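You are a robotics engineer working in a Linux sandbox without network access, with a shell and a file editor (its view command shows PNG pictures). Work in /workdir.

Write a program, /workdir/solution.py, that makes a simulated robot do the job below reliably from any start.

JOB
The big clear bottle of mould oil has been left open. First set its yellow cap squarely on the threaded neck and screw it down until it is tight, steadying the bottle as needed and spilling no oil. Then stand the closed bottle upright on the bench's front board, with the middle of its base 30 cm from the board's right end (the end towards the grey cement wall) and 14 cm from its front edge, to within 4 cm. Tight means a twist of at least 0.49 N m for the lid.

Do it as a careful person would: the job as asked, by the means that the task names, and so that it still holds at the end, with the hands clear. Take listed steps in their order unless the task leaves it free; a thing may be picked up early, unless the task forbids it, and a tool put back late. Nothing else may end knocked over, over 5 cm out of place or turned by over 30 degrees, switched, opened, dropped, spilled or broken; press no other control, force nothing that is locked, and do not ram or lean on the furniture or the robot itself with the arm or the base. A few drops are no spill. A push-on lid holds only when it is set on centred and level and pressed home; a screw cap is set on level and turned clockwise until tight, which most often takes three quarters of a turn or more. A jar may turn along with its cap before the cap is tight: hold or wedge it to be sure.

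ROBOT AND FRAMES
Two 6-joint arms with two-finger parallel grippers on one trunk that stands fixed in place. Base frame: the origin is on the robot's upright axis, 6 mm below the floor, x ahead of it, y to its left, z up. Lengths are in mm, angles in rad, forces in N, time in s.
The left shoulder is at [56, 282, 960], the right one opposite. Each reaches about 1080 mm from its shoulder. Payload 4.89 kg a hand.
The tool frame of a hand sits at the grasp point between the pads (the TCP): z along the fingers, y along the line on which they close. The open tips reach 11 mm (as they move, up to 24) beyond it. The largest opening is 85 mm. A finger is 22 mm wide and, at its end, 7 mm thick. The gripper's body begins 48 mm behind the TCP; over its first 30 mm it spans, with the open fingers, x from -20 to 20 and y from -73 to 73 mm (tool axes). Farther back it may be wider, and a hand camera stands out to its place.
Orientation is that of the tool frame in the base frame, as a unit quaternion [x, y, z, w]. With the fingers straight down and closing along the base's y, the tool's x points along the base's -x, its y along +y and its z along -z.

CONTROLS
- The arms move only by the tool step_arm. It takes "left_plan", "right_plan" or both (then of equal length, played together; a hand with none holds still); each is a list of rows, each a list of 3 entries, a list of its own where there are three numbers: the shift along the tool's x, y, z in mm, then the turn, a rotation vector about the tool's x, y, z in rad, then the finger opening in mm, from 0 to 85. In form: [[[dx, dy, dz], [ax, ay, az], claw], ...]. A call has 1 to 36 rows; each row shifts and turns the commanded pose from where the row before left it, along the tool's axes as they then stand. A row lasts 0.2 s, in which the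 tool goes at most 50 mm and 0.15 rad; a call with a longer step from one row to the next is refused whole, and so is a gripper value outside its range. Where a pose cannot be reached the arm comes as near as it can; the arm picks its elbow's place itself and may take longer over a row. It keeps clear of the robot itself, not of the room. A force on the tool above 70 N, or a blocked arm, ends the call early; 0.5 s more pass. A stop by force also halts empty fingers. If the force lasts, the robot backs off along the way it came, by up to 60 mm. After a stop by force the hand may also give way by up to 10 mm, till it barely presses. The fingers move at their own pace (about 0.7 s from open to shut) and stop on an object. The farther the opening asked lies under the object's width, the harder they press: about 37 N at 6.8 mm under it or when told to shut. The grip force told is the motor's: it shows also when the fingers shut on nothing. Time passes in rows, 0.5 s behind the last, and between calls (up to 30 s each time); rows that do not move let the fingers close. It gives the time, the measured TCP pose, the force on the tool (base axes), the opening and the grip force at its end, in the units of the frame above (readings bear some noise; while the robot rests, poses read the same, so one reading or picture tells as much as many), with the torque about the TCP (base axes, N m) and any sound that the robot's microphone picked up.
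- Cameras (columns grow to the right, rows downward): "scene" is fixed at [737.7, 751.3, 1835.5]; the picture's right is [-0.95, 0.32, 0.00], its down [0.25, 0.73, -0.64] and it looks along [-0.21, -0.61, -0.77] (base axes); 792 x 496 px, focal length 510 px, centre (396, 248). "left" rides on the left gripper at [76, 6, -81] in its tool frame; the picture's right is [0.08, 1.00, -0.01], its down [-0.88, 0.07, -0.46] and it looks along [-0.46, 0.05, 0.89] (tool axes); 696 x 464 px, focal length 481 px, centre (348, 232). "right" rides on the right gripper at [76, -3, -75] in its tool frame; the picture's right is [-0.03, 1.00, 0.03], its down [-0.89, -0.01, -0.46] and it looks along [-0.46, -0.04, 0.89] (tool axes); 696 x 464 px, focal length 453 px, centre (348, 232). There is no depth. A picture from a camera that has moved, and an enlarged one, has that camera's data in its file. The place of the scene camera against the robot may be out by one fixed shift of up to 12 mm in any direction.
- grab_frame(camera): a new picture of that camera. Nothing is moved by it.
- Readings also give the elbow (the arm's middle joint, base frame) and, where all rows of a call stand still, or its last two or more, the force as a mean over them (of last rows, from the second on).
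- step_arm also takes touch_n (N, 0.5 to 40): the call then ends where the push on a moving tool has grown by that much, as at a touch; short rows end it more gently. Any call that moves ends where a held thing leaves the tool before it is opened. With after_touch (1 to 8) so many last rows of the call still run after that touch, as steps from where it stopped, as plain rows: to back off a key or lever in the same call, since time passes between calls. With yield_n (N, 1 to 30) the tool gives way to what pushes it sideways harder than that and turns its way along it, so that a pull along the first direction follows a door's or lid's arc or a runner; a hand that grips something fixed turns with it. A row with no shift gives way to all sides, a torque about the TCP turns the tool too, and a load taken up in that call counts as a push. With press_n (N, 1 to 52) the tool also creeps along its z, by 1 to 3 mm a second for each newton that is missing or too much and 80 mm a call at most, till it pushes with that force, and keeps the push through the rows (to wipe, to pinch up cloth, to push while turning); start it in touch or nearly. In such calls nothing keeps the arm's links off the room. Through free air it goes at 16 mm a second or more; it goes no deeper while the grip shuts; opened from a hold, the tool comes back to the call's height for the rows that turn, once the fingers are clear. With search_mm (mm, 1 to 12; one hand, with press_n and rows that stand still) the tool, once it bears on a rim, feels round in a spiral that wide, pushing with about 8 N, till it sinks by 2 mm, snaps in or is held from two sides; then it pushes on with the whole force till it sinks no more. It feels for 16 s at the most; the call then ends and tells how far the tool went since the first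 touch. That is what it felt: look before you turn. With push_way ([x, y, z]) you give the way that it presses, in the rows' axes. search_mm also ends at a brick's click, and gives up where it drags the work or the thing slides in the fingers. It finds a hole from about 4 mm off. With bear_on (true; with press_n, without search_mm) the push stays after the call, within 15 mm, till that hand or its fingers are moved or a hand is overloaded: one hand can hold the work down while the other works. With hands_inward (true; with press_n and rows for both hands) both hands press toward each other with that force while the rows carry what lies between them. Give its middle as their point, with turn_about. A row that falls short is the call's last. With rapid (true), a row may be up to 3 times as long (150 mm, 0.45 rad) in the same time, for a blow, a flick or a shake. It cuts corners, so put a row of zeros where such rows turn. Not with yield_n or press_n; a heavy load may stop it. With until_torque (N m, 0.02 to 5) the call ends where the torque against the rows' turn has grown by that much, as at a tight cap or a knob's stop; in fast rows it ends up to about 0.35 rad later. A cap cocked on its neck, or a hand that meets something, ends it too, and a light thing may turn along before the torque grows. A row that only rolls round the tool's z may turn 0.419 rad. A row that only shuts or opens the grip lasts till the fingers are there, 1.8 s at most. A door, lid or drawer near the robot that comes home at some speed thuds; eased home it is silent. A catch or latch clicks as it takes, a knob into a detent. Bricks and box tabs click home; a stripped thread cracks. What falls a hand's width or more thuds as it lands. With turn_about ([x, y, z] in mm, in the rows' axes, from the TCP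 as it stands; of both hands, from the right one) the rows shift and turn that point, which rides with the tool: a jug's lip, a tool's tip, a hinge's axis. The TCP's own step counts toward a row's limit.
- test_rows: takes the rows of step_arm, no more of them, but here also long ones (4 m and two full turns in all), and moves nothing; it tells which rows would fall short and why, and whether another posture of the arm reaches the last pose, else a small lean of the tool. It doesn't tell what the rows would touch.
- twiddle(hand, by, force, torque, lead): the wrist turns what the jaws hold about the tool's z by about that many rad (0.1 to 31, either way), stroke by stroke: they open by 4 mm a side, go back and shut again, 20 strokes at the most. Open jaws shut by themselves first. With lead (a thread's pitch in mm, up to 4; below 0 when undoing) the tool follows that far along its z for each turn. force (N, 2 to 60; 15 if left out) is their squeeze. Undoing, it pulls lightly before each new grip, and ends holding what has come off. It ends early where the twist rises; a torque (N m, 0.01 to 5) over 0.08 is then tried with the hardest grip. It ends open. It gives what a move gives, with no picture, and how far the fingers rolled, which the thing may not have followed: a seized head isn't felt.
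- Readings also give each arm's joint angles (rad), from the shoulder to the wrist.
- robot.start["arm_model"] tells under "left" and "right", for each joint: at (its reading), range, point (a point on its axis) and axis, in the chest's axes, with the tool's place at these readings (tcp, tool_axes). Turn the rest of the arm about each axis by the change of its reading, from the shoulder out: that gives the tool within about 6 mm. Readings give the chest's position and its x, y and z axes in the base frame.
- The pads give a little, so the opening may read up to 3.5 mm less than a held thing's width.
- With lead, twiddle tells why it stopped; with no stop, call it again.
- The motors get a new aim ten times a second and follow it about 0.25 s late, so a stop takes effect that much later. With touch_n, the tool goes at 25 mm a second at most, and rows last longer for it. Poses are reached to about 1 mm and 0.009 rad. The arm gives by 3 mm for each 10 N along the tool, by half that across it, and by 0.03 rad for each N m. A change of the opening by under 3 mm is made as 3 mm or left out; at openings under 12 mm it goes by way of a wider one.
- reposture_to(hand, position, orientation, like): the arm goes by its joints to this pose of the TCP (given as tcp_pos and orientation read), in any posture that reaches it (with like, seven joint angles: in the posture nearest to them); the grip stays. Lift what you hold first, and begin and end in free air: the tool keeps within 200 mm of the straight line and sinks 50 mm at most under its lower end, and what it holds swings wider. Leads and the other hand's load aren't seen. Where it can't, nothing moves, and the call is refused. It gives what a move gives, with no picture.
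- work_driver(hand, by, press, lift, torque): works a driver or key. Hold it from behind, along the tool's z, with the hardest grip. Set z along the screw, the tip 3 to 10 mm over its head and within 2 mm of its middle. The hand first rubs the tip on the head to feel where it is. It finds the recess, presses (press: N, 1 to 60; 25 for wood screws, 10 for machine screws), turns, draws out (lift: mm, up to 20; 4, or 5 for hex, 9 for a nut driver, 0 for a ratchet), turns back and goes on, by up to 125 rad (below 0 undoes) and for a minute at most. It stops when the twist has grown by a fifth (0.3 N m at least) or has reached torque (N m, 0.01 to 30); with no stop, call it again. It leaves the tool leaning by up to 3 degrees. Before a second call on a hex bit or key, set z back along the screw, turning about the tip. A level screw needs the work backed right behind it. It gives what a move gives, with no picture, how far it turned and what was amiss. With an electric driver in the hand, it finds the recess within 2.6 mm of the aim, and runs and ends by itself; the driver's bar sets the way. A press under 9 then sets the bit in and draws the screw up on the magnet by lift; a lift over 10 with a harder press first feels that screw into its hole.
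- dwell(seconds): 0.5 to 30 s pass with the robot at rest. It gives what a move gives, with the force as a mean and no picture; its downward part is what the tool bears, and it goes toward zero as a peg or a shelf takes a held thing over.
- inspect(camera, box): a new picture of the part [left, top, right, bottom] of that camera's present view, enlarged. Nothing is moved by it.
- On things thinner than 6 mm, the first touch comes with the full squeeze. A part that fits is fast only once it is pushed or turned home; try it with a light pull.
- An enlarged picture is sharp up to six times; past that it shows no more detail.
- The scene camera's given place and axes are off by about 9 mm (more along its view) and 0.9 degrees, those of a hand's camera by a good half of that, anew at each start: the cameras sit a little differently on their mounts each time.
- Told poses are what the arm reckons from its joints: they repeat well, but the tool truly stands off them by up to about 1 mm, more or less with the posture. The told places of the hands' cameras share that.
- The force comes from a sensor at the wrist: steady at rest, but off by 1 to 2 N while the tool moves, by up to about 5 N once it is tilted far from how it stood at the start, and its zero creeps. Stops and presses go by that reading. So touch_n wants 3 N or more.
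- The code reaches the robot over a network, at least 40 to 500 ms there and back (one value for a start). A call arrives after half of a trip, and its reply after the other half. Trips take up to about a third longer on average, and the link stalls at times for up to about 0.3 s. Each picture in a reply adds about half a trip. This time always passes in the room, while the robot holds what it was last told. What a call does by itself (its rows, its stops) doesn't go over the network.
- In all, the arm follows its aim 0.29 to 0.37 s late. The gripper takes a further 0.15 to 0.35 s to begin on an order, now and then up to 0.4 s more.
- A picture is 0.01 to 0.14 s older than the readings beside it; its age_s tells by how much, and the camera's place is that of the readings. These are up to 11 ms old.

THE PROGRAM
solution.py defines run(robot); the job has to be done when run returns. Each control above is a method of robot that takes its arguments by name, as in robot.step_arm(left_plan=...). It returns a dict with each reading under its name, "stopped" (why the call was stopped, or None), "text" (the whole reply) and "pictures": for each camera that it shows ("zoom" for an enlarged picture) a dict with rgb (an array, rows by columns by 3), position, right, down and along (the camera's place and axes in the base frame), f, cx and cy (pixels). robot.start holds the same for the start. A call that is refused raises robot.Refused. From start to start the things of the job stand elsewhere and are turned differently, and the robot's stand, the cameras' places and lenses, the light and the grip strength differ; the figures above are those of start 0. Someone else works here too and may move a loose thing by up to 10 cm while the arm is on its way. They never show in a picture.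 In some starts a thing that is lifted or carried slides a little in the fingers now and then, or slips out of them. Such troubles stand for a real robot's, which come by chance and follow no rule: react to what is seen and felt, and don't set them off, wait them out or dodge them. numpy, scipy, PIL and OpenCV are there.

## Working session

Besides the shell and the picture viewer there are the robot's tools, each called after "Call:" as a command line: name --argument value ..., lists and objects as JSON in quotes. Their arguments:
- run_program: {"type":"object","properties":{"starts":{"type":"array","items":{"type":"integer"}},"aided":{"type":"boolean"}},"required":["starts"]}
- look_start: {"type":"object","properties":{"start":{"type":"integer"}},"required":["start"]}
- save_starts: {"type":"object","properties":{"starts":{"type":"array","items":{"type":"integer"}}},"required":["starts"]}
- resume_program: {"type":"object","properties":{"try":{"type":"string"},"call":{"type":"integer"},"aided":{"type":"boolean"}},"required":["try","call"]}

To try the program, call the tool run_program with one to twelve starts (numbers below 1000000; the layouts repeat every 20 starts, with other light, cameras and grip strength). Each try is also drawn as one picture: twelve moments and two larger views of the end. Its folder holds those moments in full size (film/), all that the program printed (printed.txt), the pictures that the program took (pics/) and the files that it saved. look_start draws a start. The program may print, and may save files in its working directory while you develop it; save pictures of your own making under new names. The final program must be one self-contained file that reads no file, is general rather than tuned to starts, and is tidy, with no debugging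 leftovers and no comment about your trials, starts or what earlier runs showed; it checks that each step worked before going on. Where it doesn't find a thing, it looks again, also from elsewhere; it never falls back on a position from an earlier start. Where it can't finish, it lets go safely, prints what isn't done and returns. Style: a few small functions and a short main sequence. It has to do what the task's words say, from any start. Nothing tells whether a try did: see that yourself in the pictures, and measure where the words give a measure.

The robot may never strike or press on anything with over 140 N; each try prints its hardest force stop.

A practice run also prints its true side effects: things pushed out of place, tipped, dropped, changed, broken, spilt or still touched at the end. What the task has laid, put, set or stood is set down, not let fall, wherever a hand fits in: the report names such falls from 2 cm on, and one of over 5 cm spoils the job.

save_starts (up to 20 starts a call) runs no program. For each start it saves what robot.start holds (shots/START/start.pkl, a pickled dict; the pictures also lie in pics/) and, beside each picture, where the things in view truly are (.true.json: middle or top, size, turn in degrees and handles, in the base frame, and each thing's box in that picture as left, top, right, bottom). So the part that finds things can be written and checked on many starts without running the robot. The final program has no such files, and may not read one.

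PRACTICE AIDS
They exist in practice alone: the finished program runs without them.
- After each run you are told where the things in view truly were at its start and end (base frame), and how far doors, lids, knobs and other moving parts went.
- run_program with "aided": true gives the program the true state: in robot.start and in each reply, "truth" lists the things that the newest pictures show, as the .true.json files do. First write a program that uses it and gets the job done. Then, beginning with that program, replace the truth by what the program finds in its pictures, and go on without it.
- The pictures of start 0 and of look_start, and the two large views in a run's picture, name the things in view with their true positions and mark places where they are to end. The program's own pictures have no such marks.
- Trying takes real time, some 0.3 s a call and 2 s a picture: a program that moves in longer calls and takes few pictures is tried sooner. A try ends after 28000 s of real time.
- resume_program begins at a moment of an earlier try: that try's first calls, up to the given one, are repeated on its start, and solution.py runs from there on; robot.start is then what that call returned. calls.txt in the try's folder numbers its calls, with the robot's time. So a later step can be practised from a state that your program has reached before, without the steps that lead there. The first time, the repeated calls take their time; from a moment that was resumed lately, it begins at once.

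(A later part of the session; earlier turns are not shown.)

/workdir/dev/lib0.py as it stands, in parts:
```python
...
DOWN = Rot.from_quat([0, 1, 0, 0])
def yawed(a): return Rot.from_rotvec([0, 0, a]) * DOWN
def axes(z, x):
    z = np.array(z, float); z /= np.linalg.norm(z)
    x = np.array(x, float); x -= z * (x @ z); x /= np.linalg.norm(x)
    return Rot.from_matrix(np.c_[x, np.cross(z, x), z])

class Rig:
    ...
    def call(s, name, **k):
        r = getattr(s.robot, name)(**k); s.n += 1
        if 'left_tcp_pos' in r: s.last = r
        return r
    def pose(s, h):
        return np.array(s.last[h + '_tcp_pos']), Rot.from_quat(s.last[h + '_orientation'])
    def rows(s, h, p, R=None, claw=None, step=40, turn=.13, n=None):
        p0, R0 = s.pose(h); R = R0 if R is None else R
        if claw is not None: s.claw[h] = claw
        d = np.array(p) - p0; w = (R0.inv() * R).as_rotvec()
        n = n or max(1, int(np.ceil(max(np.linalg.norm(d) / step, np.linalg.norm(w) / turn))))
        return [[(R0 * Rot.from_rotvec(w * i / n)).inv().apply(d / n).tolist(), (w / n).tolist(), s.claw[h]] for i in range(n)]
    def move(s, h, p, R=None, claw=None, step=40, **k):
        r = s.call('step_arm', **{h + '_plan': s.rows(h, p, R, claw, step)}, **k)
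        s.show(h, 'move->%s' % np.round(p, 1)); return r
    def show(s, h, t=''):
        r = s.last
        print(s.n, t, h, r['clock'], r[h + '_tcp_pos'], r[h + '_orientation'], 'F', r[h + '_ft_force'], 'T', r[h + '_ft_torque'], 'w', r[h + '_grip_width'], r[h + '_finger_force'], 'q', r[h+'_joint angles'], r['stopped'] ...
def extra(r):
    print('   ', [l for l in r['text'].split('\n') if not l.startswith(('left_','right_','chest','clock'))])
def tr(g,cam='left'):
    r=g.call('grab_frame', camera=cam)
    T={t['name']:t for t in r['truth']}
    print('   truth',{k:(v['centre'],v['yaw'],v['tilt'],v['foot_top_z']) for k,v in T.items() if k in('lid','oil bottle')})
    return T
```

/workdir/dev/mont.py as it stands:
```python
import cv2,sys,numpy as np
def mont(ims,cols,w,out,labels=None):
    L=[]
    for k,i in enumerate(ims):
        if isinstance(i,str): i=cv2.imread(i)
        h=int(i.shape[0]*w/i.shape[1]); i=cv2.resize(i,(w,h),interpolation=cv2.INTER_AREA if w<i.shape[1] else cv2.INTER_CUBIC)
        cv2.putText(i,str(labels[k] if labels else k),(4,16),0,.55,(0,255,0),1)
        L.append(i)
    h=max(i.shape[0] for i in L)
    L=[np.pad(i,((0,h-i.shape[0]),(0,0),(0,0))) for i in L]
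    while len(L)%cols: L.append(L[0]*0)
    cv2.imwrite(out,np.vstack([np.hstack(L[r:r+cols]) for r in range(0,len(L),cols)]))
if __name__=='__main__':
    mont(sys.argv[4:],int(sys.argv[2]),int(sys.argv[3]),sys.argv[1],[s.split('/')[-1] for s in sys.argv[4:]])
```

```bash
cd /workdir; head -n 24 runs/007_start0/printed.txt; cat runs/007_start0/calls.txt | tail -n 5
```

```text
    ["left joints allow a turn about the tool's z of: [5.411, -0.524]"]
1  left 60.0 [659.0, 484.2, 1108.7] [0.986, -0.167, 0.0, 0.001] F [-0.6, 0.2, 1.1] T [0.0, -0.08, 0.0] w 54.7 0.1 q [-0.332, 0.229, 0.0, 1.401, 1.628, 1.569, 2.475] None
   truth {'oil bottle': ([659.0, 485.0, 954.0], -85.0, 0, [806.0, 1102.0]), 'lid': ([659.0, 485.0, 1098.0], 136.0, 0, [1088.0, 1108.0])}
    ["left joints allow a turn about the tool's z of: [5.411, -0.524]"]
3  left 62.7 [659.1, 484.3, 1108.7] [0.986, -0.168, 0.0, 0.001] F [-0.5, 0.6, 1.3] T [0.0, -0.09, 0.0] w 38.4 36.5 q [-0.332, 0.229, 0.0, 1.401, 1.63, 1.569, 2.473] None
    ["left joints allow a turn about the tool's z of: [5.061, -0.873]"]
4  left 65.2 [659.7, 484.3, 1108.3] [0.933, -0.36, 0.002, 0.001] F [2.3, 0.7, 29.8] T [-0.23, 0.28, 0.03] w 38.4 36.2 q [-0.333, 0.23, 0.0, 1.403, 1.634, 1.567, 2.072] None
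   truth {'oil bottle': ([660.0, 485.0, 954.0], -86.0, 0, [806.0, 1102.0]), 'lid': ([659.0, 485.0, 1097.0], 113.0, 0, [1087.0, 1108.0])}
    ["left joints allow a turn about the tool's z of: [4.712, -1.396]"]
6  left 68.0 [659.5, 484.2, 1108.0] [0.844, -0.536, 0.003, -0.001] F [3.0, 0.5, 29.9] T [-0.2, 0.39, 0.03] w 38.4 36.2 q [-0.333, 0.229, 0.0, 1.405, 1.635, 1.567, 1.677] None
   truth {'oil bottle': ([659.0, 485.0, 954.0], -86.0, 0, [806.0, 1102.0]), 'lid': ([659.0, 485.0, 1097.0], 90.0, 0, [1087.0, 1107.0])}
    ["left joints allow a turn about the tool's z of: [4.189, -1.745]"]
8  left 70.9 [659.4, 484.1, 1107.8] [0.721, -0.693, 0.001, 0.0] F [-0.3, 0.8, 29.5] T [-0.14, 0.36, 0.06] w 38.4 36.3 q [-0.332, 0.23, 0.0, 1.403, 1.635, 1.569, 1.278] None
   truth {'oil bottle': ([659.0, 485.0, 954.0], -86.0, 0, [806.0, 1102.0]), 'lid': ([659.0, 485.0, 1097.0], 67.0, 0, [1087.0, 1107.0])}
    ["left joints allow a turn about the tool's z of: [3.84, -2.094]"]
10  left 73.7 [659.4, 484.2, 1107.5] [-0.569, 0.823, 0.0, 0.001] F [-1.4, 1.2, 29.9] T [-0.2, 0.18, 0.04] w 38.4 36.5 q [-0.332, 0.23, 0.0, 1.405, 1.635, 1.569, 0.878] None
   truth {'oil bottle': ([659.0, 485.0, 954.0], -86.0, 0, [806.0, 1102.0]), 'lid': ([659.0, 485.0, 1097.0], 44.0, 0, [1087.0, 1107.0])}
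    ["left joints allow a turn about the tool's z of: [3.491, -2.443]"]
12  left 76.7 [659.2, 484.3, 1107.2] [-0.396, 0.918, 0.0, 0.002] F [-0.8, 0.5, 30.1] T [-0.07, 0.25, 0.03] w 38.4 36.5 q [-0.332, 0.229, 0.0, 1.407, 1.639, 1.571, 0.482] None
   truth {'oil bottle': ([659.0, 485.0, 954.0], -86.0, 0, [806.0, 1102.0]), 'lid': ([659.0, 485.0, 1097.0], 21.0, 0, [1086.0, 1107.0])}
    ["left joints allow a turn about the tool's z of: [3.142, -2.967]"]
14  left 79.5 [659.1, 484.4, 1107.0] [-0.205, 0.979, 0.001, 0.002] F [-1.0, 1.6, 29.9] T [-0.25, 0.27, 0.04] w 38.4 36.2 q [-0.332, 0.229, 0.0, 1.408, 1.641, 1.571, 0.082] None
   truth {'oil bottle': ([659.0, 485.0, 954.0], -86.0, 0, [806.0, 1102.0]), 'lid': ([659.0, 485.0, 1096.0], -1.0, 0, [1086.0, 1107.0])}
    ["left joints allow a turn about the tool's z of: [2.618, -3.316]"]
56 93.7 s step_arm
57 93.9 s grab_frame
58 96.5 s step_arm
59 96.8 s grab_frame
60 98.6 s dwell
```

```bash
cd /workdir; python3 - <<'E'
import pickle,numpy as np
from scipy.spatial.transform import Rotation as Rot
for i in range(20):
    d=pickle.load(open(f'shots/{i}/start.pkl','rb'))
    s=''
    for h in('left','right'):
        R=Rot.from_quat(d[h+'_orientation']);p=d['pictures'][h]
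        s+=f"{np.round(R.inv().apply(p['position']-d[h+'_tcp_pos']))} {np.round(R.inv().apply(p['along']),2)} {p['f']} | "
    print(i,s)
# profile
import json
c=json.load(open('runs/005_start0/pics/014_right.json'))
def ray(u,v): return np.array(c['along'])+np.array(c['right'])*(u-c['cx'])/c['f']+np.array(c['down'])*(v-c['cy'])/c['f']
o=np.array(c['position']);A=np.array([658,486])
for (u,v) in [(1313,676),(1438,662),(1313,757),(1452,741),(1322,770),(1448,757),(1280,845),(1510,820),(1240,905),(1570,880),(1208,980),(1612,945)]:
    d=ray((u-900)*696/900,(v-600)*696/900);t=(A-o[:2])@d[:2]/(d[:2]@d[:2]);p=o+t*d
    print(round(np.linalg.norm(p[:2]-A),1),round(p[2]-1101.5,1))
E
cat dev/lib0.py > solution.py; cat >> solution.py <<'E'
def run(robot):
    g = Rig(robot)
    for f in (50,50,10):
        r=g.call('step_arm',left_plan=[[[0,0,0],[0,0,.02],0]]*8,press_n=f,until_torque=.7); extra(r); g.show('left'); tr(g)
    p,R=g.pose('left')
    extra(g.move('left',p+[0,0,15],R)); tr(g)
    extra(g.call('dwell',seconds=1)); g.show('left')
    M=np.array([650,50,p[2]])
    extra(g.move('left',M+[0,0,12],yawed(-1.5),step=20)); tr(g)
    extra(g.call('dwell',seconds=1)); g.show('left')
    extra(g.move('left',M+[0,0,-10],step=2,touch_n=10)); tr(g)
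    top=1101.5
    a=np.radians(20); az=np.radians(45)
    d=np.array([np.cos(az)*np.cos(a),np.sin(az)*np.cos(a),-np.sin(a)])
    R=axes(d,[0,0,-1])
    H=np.array([650,50,top-35])-6*d
    extra(g.move('right',H-120*d,R)); tr(g,'right')
    extra(g.call('dwell',seconds=1)); g.show('right')
    extra(g.move('right',H,R,step=10,touch_n=8)); tr(g,'right'); tr(g,'scene')
    extra(g.call('step_arm',right_plan=[[[0,0,0],[0,0,0],0]])); g.show('right'); g.show('left'); tr(g,'right'); tr(g)
E
```

```text
0 [ 77.   7. -81.] [-0.46  0.05  0.89] 481.3 | [ 76.  -2. -74.] [-0.46 -0.04  0.89] 452.9 | 
1 [ 78.   1. -76.] [-0.43 -0.03  0.9 ] 381.8 | [ 75.   4. -77.] [-0.44  0.04  0.9 ] 398.4 | 
2 [ 77.  -5. -79.] [-0.5  -0.02  0.87] 453.0 | [ 84.  -2. -80.] [-0.37  0.02  0.93] 427.7 | 
3 [ 80.   5. -80.] [-0.43 -0.04  0.9 ] 430.4 | [ 77.  -1. -79.] [-0.5   0.07  0.86] 434.2 | 
4 [ 77.  -3. -77.] [-0.46 -0.02  0.89] 388.2 | [ 80.  -3. -78.] [-0.35  0.01  0.94] 426.0 | 
5 [ 80.   1. -80.] [-0.43 -0.02  0.9 ] 474.1 | [ 79.  -4. -77.] [-0.36  0.04  0.93] 409.0 | 
6 [ 81.   7. -80.] [-0.37  0.07  0.93] 432.8 | [ 84.  -5. -79.] [-0.45  0.05  0.89] 406.6 | 
7 [ 78.   7. -79.] [-0.38  0.04  0.92] 454.2 | [ 83.  -3. -77.] [-0.42 -0.04  0.91] 449.8 | 
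8 [ 78.   3. -82.] [-0.4  -0.06  0.91] 472.6 | [ 78.   5. -77.] [-0.4  -0.05  0.92] 405.4 | 
9 [ 82.  -5. -75.] [-0.35 -0.04  0.94] 395.5 | [ 81.   0. -81.] [-0.38  0.04  0.92] 433.4 | 
10 [ 82.  -2. -76.] [-0.46 -0.05  0.89] 387.6 | [ 77.  -1. -76.] [-0.5  -0.07  0.87] 391.1 | 
11 [ 76.  -6. -76.] [-0.5  -0.01  0.86] 469.3 | [ 75.  -5. -77.] [-0.46  0.01  0.89] 382.2 | 
12 [ 78.   5. -79.] [-0.47 -0.03  0.88] 462.4 | [ 85.  -3. -78.] [-0.38  0.04  0.92] 383.5 | 
13 [ 85.  -3. -79.] [-0.46  0.06  0.88] 473.8 | [ 77.  -1. -80.] [-0.42 -0.06  0.91] 462.7 | 
14 [ 81.  -0. -81.] [-0.5   0.06  0.87] 416.0 | [ 79.  -3. -80.] [-0.47 -0.01  0.88] 412.4 | 
15 [ 81.   7. -80.] [-0.39  0.01  0.92] 469.1 | [ 80.  -5. -79.] [-0.37  0.01  0.93] 437.2 | 
16 [ 82.   5. -77.] [-0.35 -0.07  0.93] 382.5 | [ 83.  -2. -79.] [-0.4  -0.07  0.91] 395.1 | 
17 [ 79.  -0. -77.] [-0.45  0.07  0.89] 386.7 | [ 80.   3. -80.] [-0.42  0.04  0.91] 463.9 | 
18 [ 77.   6. -76.] [-0.36 -0.05  0.93] 448.0 | [ 76.  -2. -80.] [-0.5  -0.05  0.87] 412.9 | 
19 [ 82.  -4. -79.] [-0.5  -0.06  0.87] 479.5 | [ 77.  -4. -75.] [-0.47 -0.06  0.88] 423.2 | 
12.0 -2.5
21.5 -2.3
15.0 -24.1
24.7 -23.2
12.9 -28.2
23.4 -27.6
28.5 -48.5
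40.6 -45.9
43.8 -64.1
57.7 -61.7
58.4 -84.4
70.2 -78.5
```

Call:
resume_program --try "007_start0" --call 60 --aided true

```text
start 0: the program ran to its end; ended at 136 s after 23 calls; force stops 0; side effects: oil bottle is still touched; oil bottle/cap is still touched; picture: runs/008_start0/film.png
truly, at the start (base frame, mm): oil bottle middle [658.0, 486.0, 954.0], turned -85.0 degrees; right of the front board top [666.0, -445.0, 806.0], turned -88.0 degrees
truly, at the end (base frame, mm): oil bottle middle [650.0, 47.0, 955.0], turned -60.0 degrees; right of the front board top [666.0, -445.0, 806.0], turned -88.0 degrees; lid middle [650.0, 49.0, 1096.0], turned -105.0 degrees; front cornice mould middle [839.0, 217.0, 822.0], turned -88.0 degrees
 -0.002, 0.002] F [-0.7, 0.0, -1.1] T [-0.03, -0.1, 0.01] w 38.8 36.9 q [0.365, 0.464, 0.0, 1.096, 1.564, 1.566, -1.136] stopped in row 11 (left hand): the force on the tool changed by as much as was asked; the commanded pose now lies on the row's line, as far along as the tool got
    ["left joints allow a turn about the tool's z of: [1.92, -4.189]", "stopped in row 11 (left hand): the force on the tool changed by as much as was asked; the commanded pose now lies on the row's line, as far along as the tool got"]
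   truth {'oil bottle': ([650.0, 46.0, 955.0], -60.0, 1, [806.0, 1104.0]), 'lid': ([650.0, 49.0, 1096.0], -105.0, 1, [1085.0, 1106.0])}
15 move->[ 566.3  -33.7 1109.6] right 124.4 [565.4, -33.8, 1109.5] [-0.312, 0.758, 0.217, 0.53] F [-2.2, -3.2, -0.8] T [0.24, -0.18, 0.06] w 85.2 0.0 q [0.251, 0.175, 0.0, 2.185, 3.527, 1.077, -0.199] None
    ["right joints allow a turn about the tool's z of: [3.142, -2.793]"]
   truth {'oil bottle': ([650.0, 47.0, 955.0], -60.0, 1, [806.0, 1104.0]), 'lid': ([650.0, 49.0, 1096.0], -105.0, 1, [1085.0, 1106.0])}
    []
17  right 126.5 [565.9, -34.1, 1109.2] [-0.312, 0.757, 0.219, 0.531] F [-1.8, -3.0, -1.1] T [0.27, -0.2, 0.08] w 85.2 0.0 q [0.25, 0.178, 0.0, 2.185, 3.534, 1.073, -0.199] None
18 move->[ 646.    46.  1068.6] right 132.1 [646.7, 46.6, 1067.6] [-0.315, 0.756, 0.221, 0.529] F [-1.0, -3.1, -0.8] T [0.22, -0.14, 0.19] w 85.2 0.0 q [0.363, 0.476, 0.0, 1.888, 3.555, 1.171, -0.155] None
    ["right joints allow a turn about the tool's z of: [3.142, -2.793]"]
   truth {'oil bottle': ([650.0, 46.0, 955.0], -60.0, 1, [806.0, 1104.0]), 'lid': ([650.0, 49.0, 1096.0], -105.0, 1, [1085.0, 1106.0])}
   truth {'oil bottle': ([650.0, 46.0, 955.0], -60.0, 1, [806.0, 1104.0]), 'lid': ([650.0, 49.0, 1096.0], -105.0, 1, [1085.0, 1106.0])}
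    ["right joints allow a turn about the tool's z of: [3.142, -2.793]"]
21  right 135.2 [645.4, 45.5, 1072.7] [-0.316, 0.755, 0.219, 0.531] F [-4.6, -4.4, 9.2] T [0.29, -0.22, 0.04] w 63.9 35.2 q [0.361, 0.468, 0.0, 1.89, 3.55, 1.171, -0.159] None
21  left 135.2 [649.8, 49.6, 1102.4] [0.683, 0.731, -0.002, 0.002] F [1.9, 0.9, -3.0] T [0.0, -0.07, 0.0] w 38.8 36.7 q [0.365, 0.466, 0.0, 1.094, 1.562, 1.567, -1.136] None
   truth {'oil bottle': ([650.0, 47.0, 955.0], -60.0, 1, [806.0, 1104.0]), 'lid': ([650.0, 49.0, 1096.0], -105.0, 1, [1085.0, 1106.0])}
   truth {'oil bottle': ([650.0, 47.0, 955.0], -60.0, 1, [806.0, 1104.0]), 'lid': ([650.0, 49.0, 1096.0], -105.0, 1, [1085.0, 1106.0])}
```

```bash
cd /workdir; cat runs/008_start0/printed.txt; python3 dev/mont.py dev/a.png 3 650 $(ls runs/008_start0/pics/*.png | tail -n 6)
```

```text
    ["left joints allow a turn about the tool's z of: [0.524, -5.411]"]
1  left 101.1 [659.0, 484.0, 1105.0] [0.874, 0.486, 0.007, 0.001] F [-3.3, 0.1, 48.5] T [-0.04, 0.15, 0.53] w 38.4 36.5 q [-0.332, 0.223, 0.0, 1.424, 1.662, 1.571, -2.459] None
   truth {'oil bottle': ([659.0, 484.0, 954.0], -105.0, 0, [806.0, 1102.0]), 'lid': ([659.0, 484.0, 1095.0], -146.0, 0, [1085.0, 1105.0])}
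    ["left joints allow a turn about the tool's z of: [0.349, -5.585]"]
3  left 104.0 [659.1, 483.9, 1101.4] [0.911, 0.413, 0.007, 0.0] F [-3.4, -0.4, 46.2] T [0.0, 0.03, 0.65] w 38.8 36.2 q [-0.332, 0.225, 0.0, 1.431, 1.669, 1.573, -2.621] None
   truth {'oil bottle': ([659.0, 484.0, 954.0], -105.0, 0, [806.0, 1102.0]), 'lid': ([659.0, 484.0, 1095.0], -150.0, 0, [1085.0, 1105.0])}
    ["left joints allow a turn about the tool's z of: [0.175, -5.76]"]
5  left 106.8 [659.8, 484.5, 1101.6] [0.943, 0.331, 0.005, 0.0] F [-0.4, 1.5, 8.7] T [0.03, -0.38, 0.09] w 38.8 36.8 q [-0.332, 0.225, 0.0, 1.426, 1.663, 1.571, -2.798] None
   truth {'oil bottle': ([660.0, 484.0, 954.0], -115.0, 0, [806.0, 1102.0]), 'lid': ([660.0, 484.0, 1095.0], -160.0, 0, [1085.0, 1105.0])}
7 move->[ 659.8  484.5 1116.6] left 108.2 [659.1, 484.9, 1110.7] [0.943, 0.331, 0.0, 0.001] F [-0.5, 0.0, -2.6] T [0.02, -0.06, -0.02] w 38.8 36.8 q [-0.333, 0.229, 0.0, 1.396, 1.623, 1.569, -2.8] None
    ["left joints allow a turn about the tool's z of: [0.175, -5.76]"]
   truth {'oil bottle': ([657.0, 484.0, 963.0], -115.0, 1, [814.0, 1112.0]), 'lid': ([659.0, 485.0, 1104.0], -160.0, 1, [1094.0, 1115.0])}
    []
9  left 110.3 [659.1, 484.8, 1111.0] [0.943, 0.331, 0.0, 0.001] F [-0.1, 0.1, -2.9] T [0.0, -0.02, -0.03] w 38.8 37.1 q [-0.333, 0.229, 0.0, 1.396, 1.623, 1.569, -2.8] None
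10 move->[ 650.    50.  1113.6] left 115.7 [649.2, 49.4, 1115.3] [0.682, 0.731, -0.002, 0.003] F [-1.3, 0.2, -2.6] T [-0.03, -0.19, -0.03] w 38.8 37.1 q [0.365, 0.464, 0.0, 1.065, 1.532, 1.566, -1.136] None
    ["left joints allow a turn about the tool's z of: [1.92, -4.189]"]
   truth {'oil bottle': ([649.0, 46.0, 968.0], -60.0, 1, [818.0, 1117.0]), 'lid': ([649.0, 49.0, 1109.0], -105.0, 1, [1098.0, 1119.0])}
    []
12  left 117.8 [649.3, 49.5, 1115.2] [0.683, 0.731, -0.002, 0.002] F [-0.9, 1.0, -2.1] T [-0.11, -0.11, -0.01] w 38.8 37.0 q [0.367, 0.464, 0.0, 1.063, 1.531, 1.566, -1.136] None
13 move->[ 650.    50.  1091.6] left 120.7 [649.5, 49.6, 1102.4] [0.683, 0.731, -0.002, 0.002] F [-0.7, 0.0, -1.1] T [-0.03, -0.1, 0.01] w 38.8 36.9 q [0.365, 0.464, 0.0, 1.096, 1.564, 1.566, -1.136] stopped in row 11 (left hand): the force on the tool changed by as much as was asked; the commanded pose now lies on the row's line, as far along as the tool got
    ["left joints allow a turn about the tool's z of: [1.92, -4.189]", "stopped in row 11 (left hand): the force on the tool changed by as much as was asked; the commanded pose now lies on the row's line, as far along as the tool got"]
   truth {'oil bottle': ([650.0, 46.0, 955.0], -60.0, 1, [806.0, 1104.0]), 'lid': ([650.0, 49.0, 1096.0], -105.0, 1, [1085.0, 1106.0])}
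15 move->[ 566.3  -33.7 1109.6] right 124.4 [565.4, -33.8, 1109.5] [-0.312, 0.758, 0.217, 0.53] F [-2.2, -3.2, -0.8] T [0.24, -0.18, 0.06] w 85.2 0.0 q [0.251, 0.175, 0.0, 2.185, 3.527, 1.077, -0.199] None
    ["right joints allow a turn about the tool's z of: [3.142, -2.793]"]
   truth {'oil bottle': ([650.0, 47.0, 955.0], -60.0, 1, [806.0, 1104.0]), 'lid': ([650.0, 49.0, 1096.0], -105.0, 1, [1085.0, 1106.0])}
    []
17  right 126.5 [565.9, -34.1, 1109.2] [-0.312, 0.757, 0.219, 0.531] F [-1.8, -3.0, -1.1] T [0.27, -0.2, 0.08] w 85.2 0.0 q [0.25, 0.178, 0.0, 2.185, 3.534, 1.073, -0.199] None
18 move->[ 646.    46.  1068.6] right 132.1 [646.7, 46.6, 1067.6] [-0.315, 0.756, 0.221, 0.529] F [-1.0, -3.1, -0.8] T [0.22, -0.14, 0.19] w 85.2 0.0 q [0.363, 0.476, 0.0, 1.888, 3.555, 1.171, -0.155] None
    ["right joints allow a turn about the tool's z of: [3.142, -2.793]"]
   truth {'oil bottle': ([650.0, 46.0, 955.0], -60.0, 1, [806.0, 1104.0]), 'lid': ([650.0, 49.0, 1096.0], -105.0, 1, [1085.0, 1106.0])}
   truth {'oil bottle': ([650.0, 46.0, 955.0], -60.0, 1, [806.0, 1104.0]), 'lid': ([650.0, 49.0, 1096.0], -105.0, 1, [1085.0, 1106.0])}
    ["right joints allow a turn about the tool's z of: [3.142, -2.793]"]
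21  right 135.2 [645.4, 45.5, 1072.7] [-0.316, 0.755, 0.219, 0.531] F [-4.6, -4.4, 9.2] T [0.29, -0.22, 0.04] w 63.9 35.2 q [0.361, 0.468, 0.0, 1.89, 3.55, 1.171, -0.159] None
21  left 135.2 [649.8, 49.6, 1102.4] [0.683, 0.731, -0.002, 0.002] F [1.9, 0.9, -3.0] T [0.0, -0.07, 0.0] w 38.8 36.7 q [0.365, 0.466, 0.0, 1.094, 1.562, 1.567, -1.136] None
   truth {'oil bottle': ([650.0, 47.0, 955.0], -60.0, 1, [806.0, 1104.0]), 'lid': ([650.0, 49.0, 1096.0], -105.0, 1, [1085.0, 1106.0])}
   truth {'oil bottle': ([650.0, 47.0, 955.0], -60.0, 1, [806.0, 1104.0]), 'lid': ([650.0, 49.0, 1096.0], -105.0, 1, [1085.0, 1106.0])}
```

View /workdir/dev/a.png

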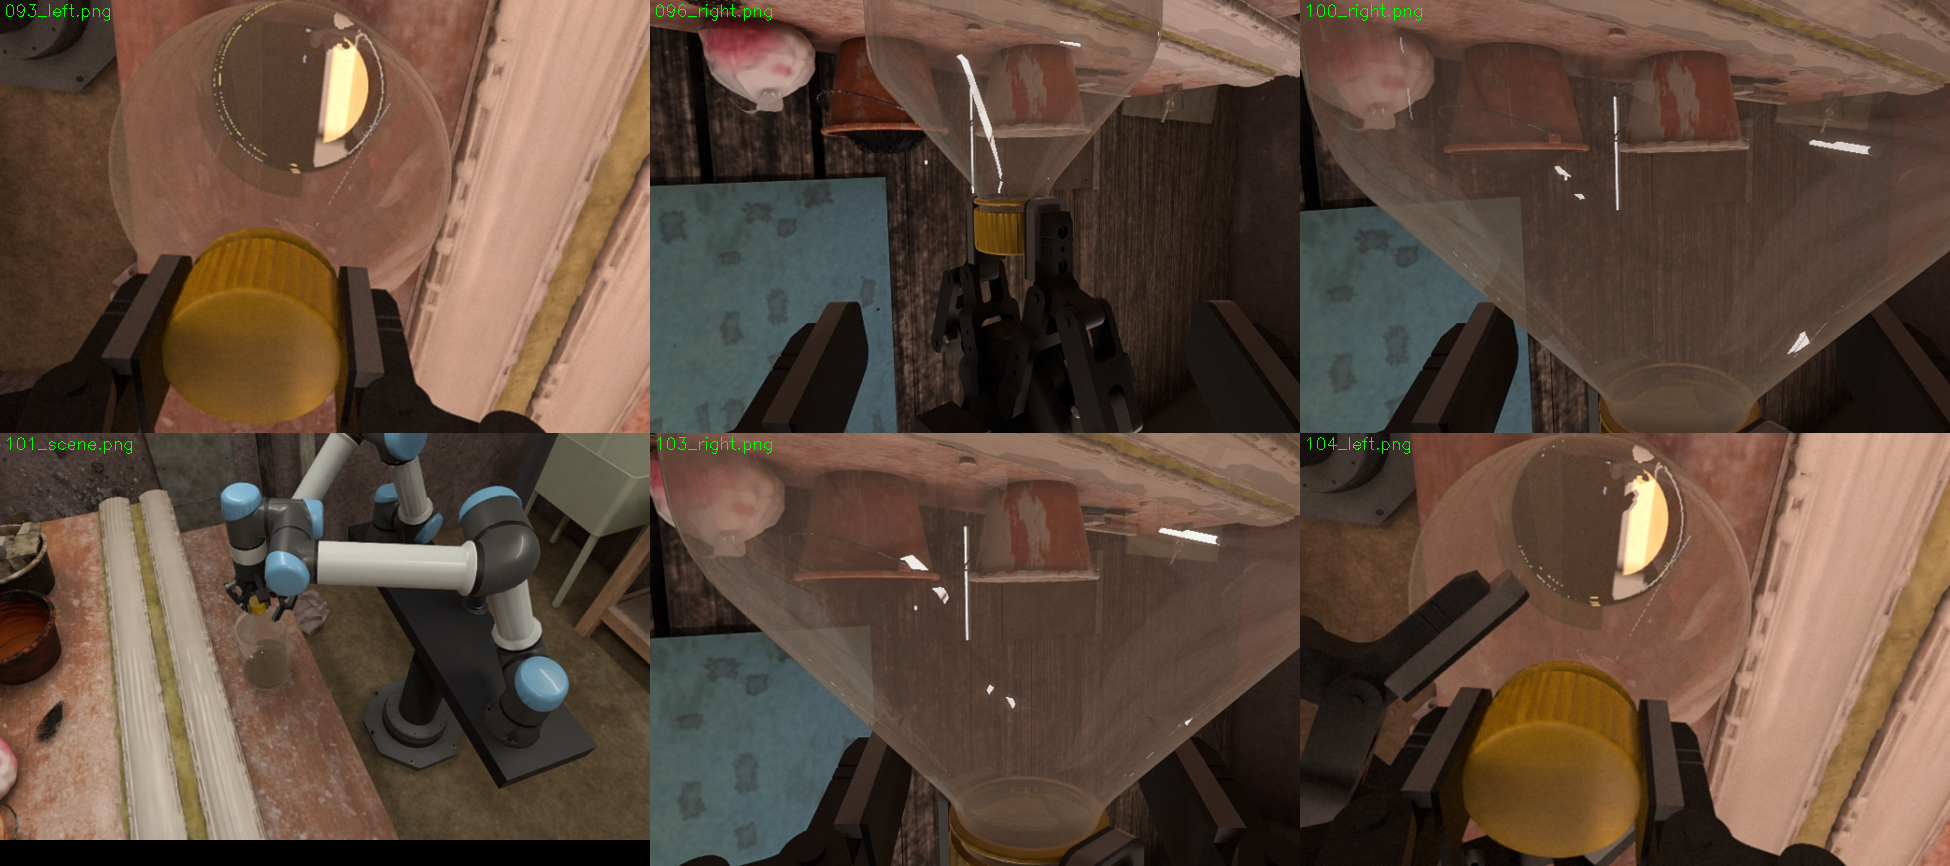

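```bash
cd /workdir; tail -n 3 runs/008_start0/calls.txt; cat dev/lib0.py > solution.py; cat >> solution.py <<'E'
def run(robot):
    g = Rig(robot)
    for f in range(10):
        r=g.call('step_arm',left_plan=[[[0,0,0],[0,0,.02],0]]*4+[[[0,0,0],[0,0,0],0]]*3,until_torque=2); extra(r); g.show('left');g.show('right'); tr(g)
E
```

```text
81 135.2 s step_arm
82 135.4 s grab_frame
83 135.8 s grab_frame
```

Call:
resume_program --try "008_start0" --call 83 --aided true

```text
start 0: the program ran to its end; ended at 165 s after 20 calls; force stops 0; side effects: oil bottle is still touched; oil bottle/cap is still touched; picture: runs/009_start0/film.png
truly, at the start (base frame, mm): oil bottle middle [658.0, 486.0, 954.0], turned -85.0 degrees; right of the front board top [666.0, -445.0, 806.0], turned -88.0 degrees
truly, at the end (base frame, mm): oil bottle middle [650.0, 49.0, 955.0], turned -94.0 degrees; right of the front board top [666.0, -445.0, 806.0], turned -88.0 degrees; lid middle [653.0, 51.0, 1096.0], turned -146.0 degrees; front cornice mould middle [839.0, 217.0, 822.0], turned -88.0 degrees
83, 0.551] F [-2.1, -1.4, -1.9] T [0.31, -0.43, -1.5] w 57.1 33.4 q [0.41, 0.469, 0.0, 1.888, 3.585, 1.312, -0.131] None
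   truth {'oil bottle': ([650.0, 49.0, 955.0], -80.0, 0, [806.0, 1103.0]), 'lid': ([651.0, 48.0, 1096.0], -128.0, 0, [1085.0, 1106.0])}
    ["left joints allow a turn about the tool's z of: [1.396, -4.538]"]
13  left 156.4 [651.5, 48.9, 1102.3] [0.839, 0.545, 0.006, -0.003] F [1.8, 1.8, -0.1] T [-0.3, 0.12, 1.7] w 38.8 36.8 q [0.372, 0.471, 0.0, 1.084, 1.559, 1.583, -1.616] None
13  right 156.4 [644.8, 47.1, 1076.4] [-0.285, 0.762, 0.182, 0.552] F [-4.7, -3.5, -2.8] T [0.41, -0.49, -1.62] w 57.1 36.0 q [0.41, 0.471, 0.0, 1.89, 3.592, 1.318, -0.127] None
   truth {'oil bottle': ([651.0, 49.0, 955.0], -84.0, 0, [807.0, 1103.0]), 'lid': ([651.0, 49.0, 1096.0], -132.0, 0, [1085.0, 1106.0])}
    ["left joints allow a turn about the tool's z of: [1.222, -4.712]"]
15  left 159.0 [652.0, 49.4, 1102.6] [0.859, 0.513, 0.003, -0.001] F [4.0, 2.1, 0.0] T [-0.34, 0.09, 1.9] w 38.8 36.7 q [0.368, 0.471, 0.0, 1.086, 1.56, 1.578, -1.696] None
15  right 159.0 [644.4, 46.7, 1076.7] [-0.282, 0.763, 0.183, 0.553] F [-6.4, -3.9, -2.9] T [0.49, -0.42, -1.82] w 58.0 36.8 q [0.414, 0.469, 0.0, 1.892, 3.595, 1.325, -0.12] None
   truth {'oil bottle': ([651.0, 49.0, 955.0], -87.0, 0, [806.0, 1103.0]), 'lid': ([652.0, 49.0, 1096.0], -137.0, 0, [1085.0, 1106.0])}
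    ["left joints allow a turn about the tool's z of: [1.222, -4.712]"]
17  left 161.7 [652.6, 50.0, 1102.8] [0.878, 0.479, 0.004, 0.001] F [4.3, 2.8, 1.0] T [-0.33, -0.06, 1.95] w 38.8 37.2 q [0.367, 0.469, 0.0, 1.089, 1.566, 1.574, -1.775] None
17  right 161.7 [643.9, 46.3, 1076.9] [-0.28, 0.762, 0.184, 0.554] F [-7.4, -4.7, -2.5] T [0.62, -0.42, -1.93] w 58.0 36.7 q [0.412, 0.469, 0.0, 1.894, 3.601, 1.325, -0.115] None
   truth {'oil bottle': ([650.0, 48.0, 955.0], -90.0, 1, [805.0, 1104.0]), 'lid': ([652.0, 50.0, 1096.0], -141.0, 1, [1085.0, 1106.0])}
    ["left joints allow a turn about the tool's z of: [1.047, -4.887]"]
19  left 164.3 [653.1, 51.4, 1103.2] [0.901, 0.434, 0.007, 0.0] F [7.3, 5.6, -0.6] T [-0.32, -0.25, 1.38] w 38.8 36.7 q [0.367, 0.466, 0.0, 1.093, 1.571, 1.581, -1.876] None
19  right 164.3 [643.0, 45.5, 1077.2] [-0.286, 0.762, 0.19, 0.549] F [-10.3, -8.7, -0.8] T [0.68, -0.11, -1.25] w 58.0 36.7 q [0.403, 0.464, 0.0, 1.897, 3.588, 1.299, -0.12] None
   truth {'oil bottle': ([650.0, 49.0, 955.0], -94.0, 2, [805.0, 1105.0]), 'lid': ([653.0, 51.0, 1096.0], -146.0, 1, [1085.0, 1107.0])}
```

```bash
cd /workdir; cat runs/009_start0/printed.txt | sed 's/ q \[.*\]//' | grep -v '^    \["left joints allow[^"]*"\]$'
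```

```text
1  left 138.9 [649.6, 50.0, 1102.3] [0.703, 0.711, -0.002, -0.001] F [0.7, 1.1, -2.9] T [-0.07, 0.08, 0.7] w 38.8 36.6 None
1  right 138.9 [644.8, 45.9, 1074.2] [-0.308, 0.757, 0.214, 0.534] F [-4.7, -5.6, 13.0] T [0.31, -0.2, -0.51] w 62.1 35.3 None
   truth {'oil bottle': ([649.0, 47.0, 955.0], -63.0, 1, [806.0, 1104.0]), 'lid': ([650.0, 49.0, 1096.0], -108.0, 1, [1085.0, 1106.0])}
3  left 142.2 [649.2, 50.1, 1102.1] [0.738, 0.675, -0.001, -0.003] F [0.0, 0.0, -3.2] T [0.04, -0.05, 0.12] w 38.8 36.8 None
3  right 142.2 [644.5, 46.5, 1075.9] [-0.315, 0.753, 0.218, 0.535] F [-4.4, -3.3, 14.5] T [0.31, -0.33, -0.01] w 58.5 32.8 None
   truth {'oil bottle': ([648.0, 48.0, 955.0], -65.0, 1, [806.0, 1103.0]), 'lid': ([649.0, 50.0, 1096.0], -114.0, 1, [1085.0, 1106.0])}
5  left 144.8 [649.4, 49.6, 1102.1] [0.759, 0.651, 0.001, -0.006] F [0.1, -1.6, -2.2] T [0.39, 0.18, 0.56] w 38.8 37.0 None
5  right 144.8 [644.7, 47.9, 1076.7] [-0.315, 0.751, 0.211, 0.541] F [-4.1, 1.5, 17.1] T [0.06, -0.67, -0.39] w 56.4 31.7 None
   truth {'oil bottle': ([648.0, 49.0, 955.0], -69.0, 1, [806.0, 1103.0]), 'lid': ([649.0, 49.0, 1095.0], -117.0, 1, [1085.0, 1106.0])}
7  left 147.9 [649.3, 49.4, 1102.0] [0.777, 0.629, 0.005, -0.005] F [0.5, -4.6, -3.3] T [0.36, 0.02, 1.34] w 38.8 36.2 None
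7  right 147.9 [644.9, 48.7, 1076.8] [-0.308, 0.755, 0.202, 0.542] F [-2.9, 5.6, 17.2] T [-0.23, -0.68, -1.17] w 56.4 31.3 None
   truth {'oil bottle': ([649.0, 50.0, 954.0], -72.0, 1, [806.0, 1103.0]), 'lid': ([649.0, 49.0, 1095.0], -121.0, 0, [1085.0, 1106.0])}
    ["left joints allow a turn about the tool's z of: [1.571, -4.538]", 'stopped in row 6 (right hand): the held thing left the tool; the commanded pose is now the measured one']
9  left 150.3 [650.7, 49.1, 1102.1] [0.799, 0.601, 0.005, -0.004] F [-0.8, 0.9, -2.5] T [-0.06, -0.06, -0.02] w 38.8 35.9 stopped in row 6 (right hand): the held thing left the tool; the commanded pose is now the measured one
9  right 150.3 [645.2, 47.9, 1076.1] [-0.307, 0.756, 0.197, 0.543] F [-1.9, -3.1, 0.0] T [0.3, -0.24, 0.13] w 56.8 33.6 stopped in row 6 (right hand): the held thing left the tool; the commanded pose is now the measured one
   truth {'oil bottle': ([650.0, 50.0, 954.0], -76.0, 0, [806.0, 1103.0]), 'lid': ([650.0, 49.0, 1095.0], -125.0, 0, [1085.0, 1106.0])}
11  left 153.7 [651.0, 48.7, 1102.3] [0.818, 0.576, 0.006, -0.004] F [-0.2, 0.0, -1.3] T [-0.2, 0.2, 1.51] w 38.8 35.5 None
11  right 153.7 [645.3, 47.6, 1076.2] [-0.288, 0.762, 0.183, 0.551] F [-2.1, -1.4, -1.9] T [0.31, -0.43, -1.5] w 57.1 33.4 None
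   truth {'oil bottle': ([650.0, 49.0, 955.0], -80.0, 0, [806.0, 1103.0]), 'lid': ([651.0, 48.0, 1096.0], -128.0, 0, [1085.0, 1106.0])}
13  left 156.4 [651.5, 48.9, 1102.3] [0.839, 0.545, 0.006, -0.003] F [1.8, 1.8, -0.1] T [-0.3, 0.12, 1.7] w 38.8 36.8 None
13  right 156.4 [644.8, 47.1, 1076.4] [-0.285, 0.762, 0.182, 0.552] F [-4.7, -3.5, -2.8] T [0.41, -0.49, -1.62] w 57.1 36.0 None
   truth {'oil bottle': ([651.0, 49.0, 955.0], -84.0, 0, [807.0, 1103.0]), 'lid': ([651.0, 49.0, 1096.0], -132.0, 0, [1085.0, 1106.0])}
15  left 159.0 [652.0, 49.4, 1102.6] [0.859, 0.513, 0.003, -0.001] F [4.0, 2.1, 0.0] T [-0.34, 0.09, 1.9] w 38.8 36.7 None
15  right 159.0 [644.4, 46.7, 1076.7] [-0.282, 0.763, 0.183, 0.553] F [-6.4, -3.9, -2.9] T [0.49, -0.42, -1.82] w 58.0 36.8 None
   truth {'oil bottle': ([651.0, 49.0, 955.0], -87.0, 0, [806.0, 1103.0]), 'lid': ([652.0, 49.0, 1096.0], -137.0, 0, [1085.0, 1106.0])}
17  left 161.7 [652.6, 50.0, 1102.8] [0.878, 0.479, 0.004, 0.001] F [4.3, 2.8, 1.0] T [-0.33, -0.06, 1.95] w 38.8 37.2 None
17  right 161.7 [643.9, 46.3, 1076.9] [-0.28, 0.762, 0.184, 0.554] F [-7.4, -4.7, -2.5] T [0.62, -0.42, -1.93] w 58.0 36.7 None
   truth {'oil bottle': ([650.0, 48.0, 955.0], -90.0, 1, [805.0, 1104.0]), 'lid': ([652.0, 50.0, 1096.0], -141.0, 1, [1085.0, 1106.0])}
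19  left 164.3 [653.1, 51.4, 1103.2] [0.901, 0.434, 0.007, 0.0] F [7.3, 5.6, -0.6] T [-0.32, -0.25, 1.38] w 38.8 36.7 None
19  right 164.3 [643.0, 45.5, 1077.2] [-0.286, 0.762, 0.19, 0.549] F [-10.3, -8.7, -0.8] T [0.68, -0.11, -1.25] w 58.0 36.7 None
   truth {'oil bottle': ([650.0, 49.0, 955.0], -94.0, 2, [805.0, 1105.0]), 'lid': ([653.0, 51.0, 1096.0], -146.0, 1, [1085.0, 1107.0])}
```

```bash
cd /workdir; python3 - <<'E'
s=open('dev/lib0.py').read()
old=s[s.index("        n = n or max"):s.index("    def move")]
new='''        n = max(1, int(np.ceil(1.5*max(np.linalg.norm(d) / step, np.linalg.norm(w) / turn))))
        u = np.linspace(0,1,n+1); u = u*u*(3-2*u)
        if n>35 or step<5:
            n=max(1,int(np.ceil(n/1.5))); u=np.linspace(0,1,n+1)
        return [[(R0 * Rot.from_rotvec(w * a)).inv().apply(d *(b-a)).tolist(), (w *(b-a)).tolist(), s.claw[h]] for a,b in zip(u,u[1:])]+[[[0,0,0],[0,0,0],s.claw[h]]]
'''
open('dev/lib0.py','w').write(s.replace(old,new))
E
cat dev/lib0.py > solution.py; cat >> solution.py <<'E'
def run(robot):
    g = Rig(robot); D=[]
    def shot(tag,h='left'):
        r=g.call('grab_frame',camera=h); T={t['name']:t for t in r['truth']}
        p=dict(r['pictures'][h]); p['rgb']=cv2.imencode('.png',p['rgb'])[1]
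        D.append(dict(tag=tag,pic=p,truth=T,tcp=g.last[h+'_tcp_pos'],quat=g.last[h+'_orientation'])); 
        print('  ',tag,{k:(v['centre'],v['yaw'],v['tilt'],v['foot_top_z']) for k,v in T.items() if k in('lid','oil bottle')})
        return T
    def top(t): return np.array([*t['centre'][:2],t['foot_top_z'][1]])
    try:
        g.move('right', [580, -620, 1200], DOWN); shot('corner','right')
        g.move('left', [g.pose('left')[0][0],g.pose('left')[0][1],1350], DOWN)
        g.move('left', [580,500,1350], DOWN); T=shot('scan')
        for c,a in ((170,0),(60,0),(60,2),(170,2),(60,-2)):
            g.move('left', top(T['oil bottle'])+[0,0,c], yawed(a/2 if a<0 else a))
            if a<0: g.move('left', top(T['oil bottle'])+[0,0,c], yawed(a))
            T=shot('ring')
        g.move('left', [600,80,1250], DOWN); T=shot('capfar')
        g.move('left', [600,80,1050], DOWN); T=shot('capfar')
        for c in (120,40):
            g.move('left', top(T['lid'])+[0,0,c], DOWN); T=shot('cap')
        C=top(T['lid'])
        g.move('left', C+[0,0,30], DOWN,claw=52)
        g.move('left', C+[0,0,10], DOWN)
        extra(g.move('left', C+[0,0,-10], DOWN,step=1.5,touch_n=4)); print('board',T['lid']['foot_top_z'])
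        g.move('left', g.pose('left')[0]+[0,0,5], DOWN); shot('cap')
        g.move('left', g.pose('left')[0], DOWN,claw=0); shot('held')
        N=top(T['oil bottle'])
        extra(g.move('left', [C[0],C[1],N[2]+80], DOWN)); shot('held')
        extra(g.move('left', N+[0,0,80], DOWN)); T=shot('heldring')
        N=top(T['oil bottle'])
        extra(g.move('left', N+[0,0,80], yawed(2.4))); T=shot('heldring')
        N=top(T['oil bottle'])
        off=np.array([0,[0,1,2,3][int(N[0])%4],0]); print('off',off)
        g.move('left', N+off+[0,0,36], yawed(2.4))
        extra(g.move('left', N+off+[0,0,0], yawed(2.4),step=1.5,touch_n=4)); shot('seated')
        for i in range(2):
            r=g.call('step_arm',left_plan=[[[0,0,0],[0,0,.15],0]]*33,press_n=8,until_torque=.3); extra(r); g.show('left'); shot('seated')
            g.move('left',g.pose('left')[0]+[0,0,2])
            extra(g.call('step_arm',left_plan=[[[0,0,0],[0,0,0],55]]+[[[0,0,0],[0,0,(g.last['left_joint angles'][6]-2.2)/14],55]]*14+[[[0,0,0],[0,0,0],0]])); g.show('left')
        g.move('left',g.pose('left')[0],claw=85)
        g.move('left',N+[0,0,60]); shot('capped')
        g.move('left',N+[0,0,170],DOWN); shot('capped')
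    finally:
        pickle.dump(D,open('data.pkl','wb'))
E
```

```text
(no output)
```

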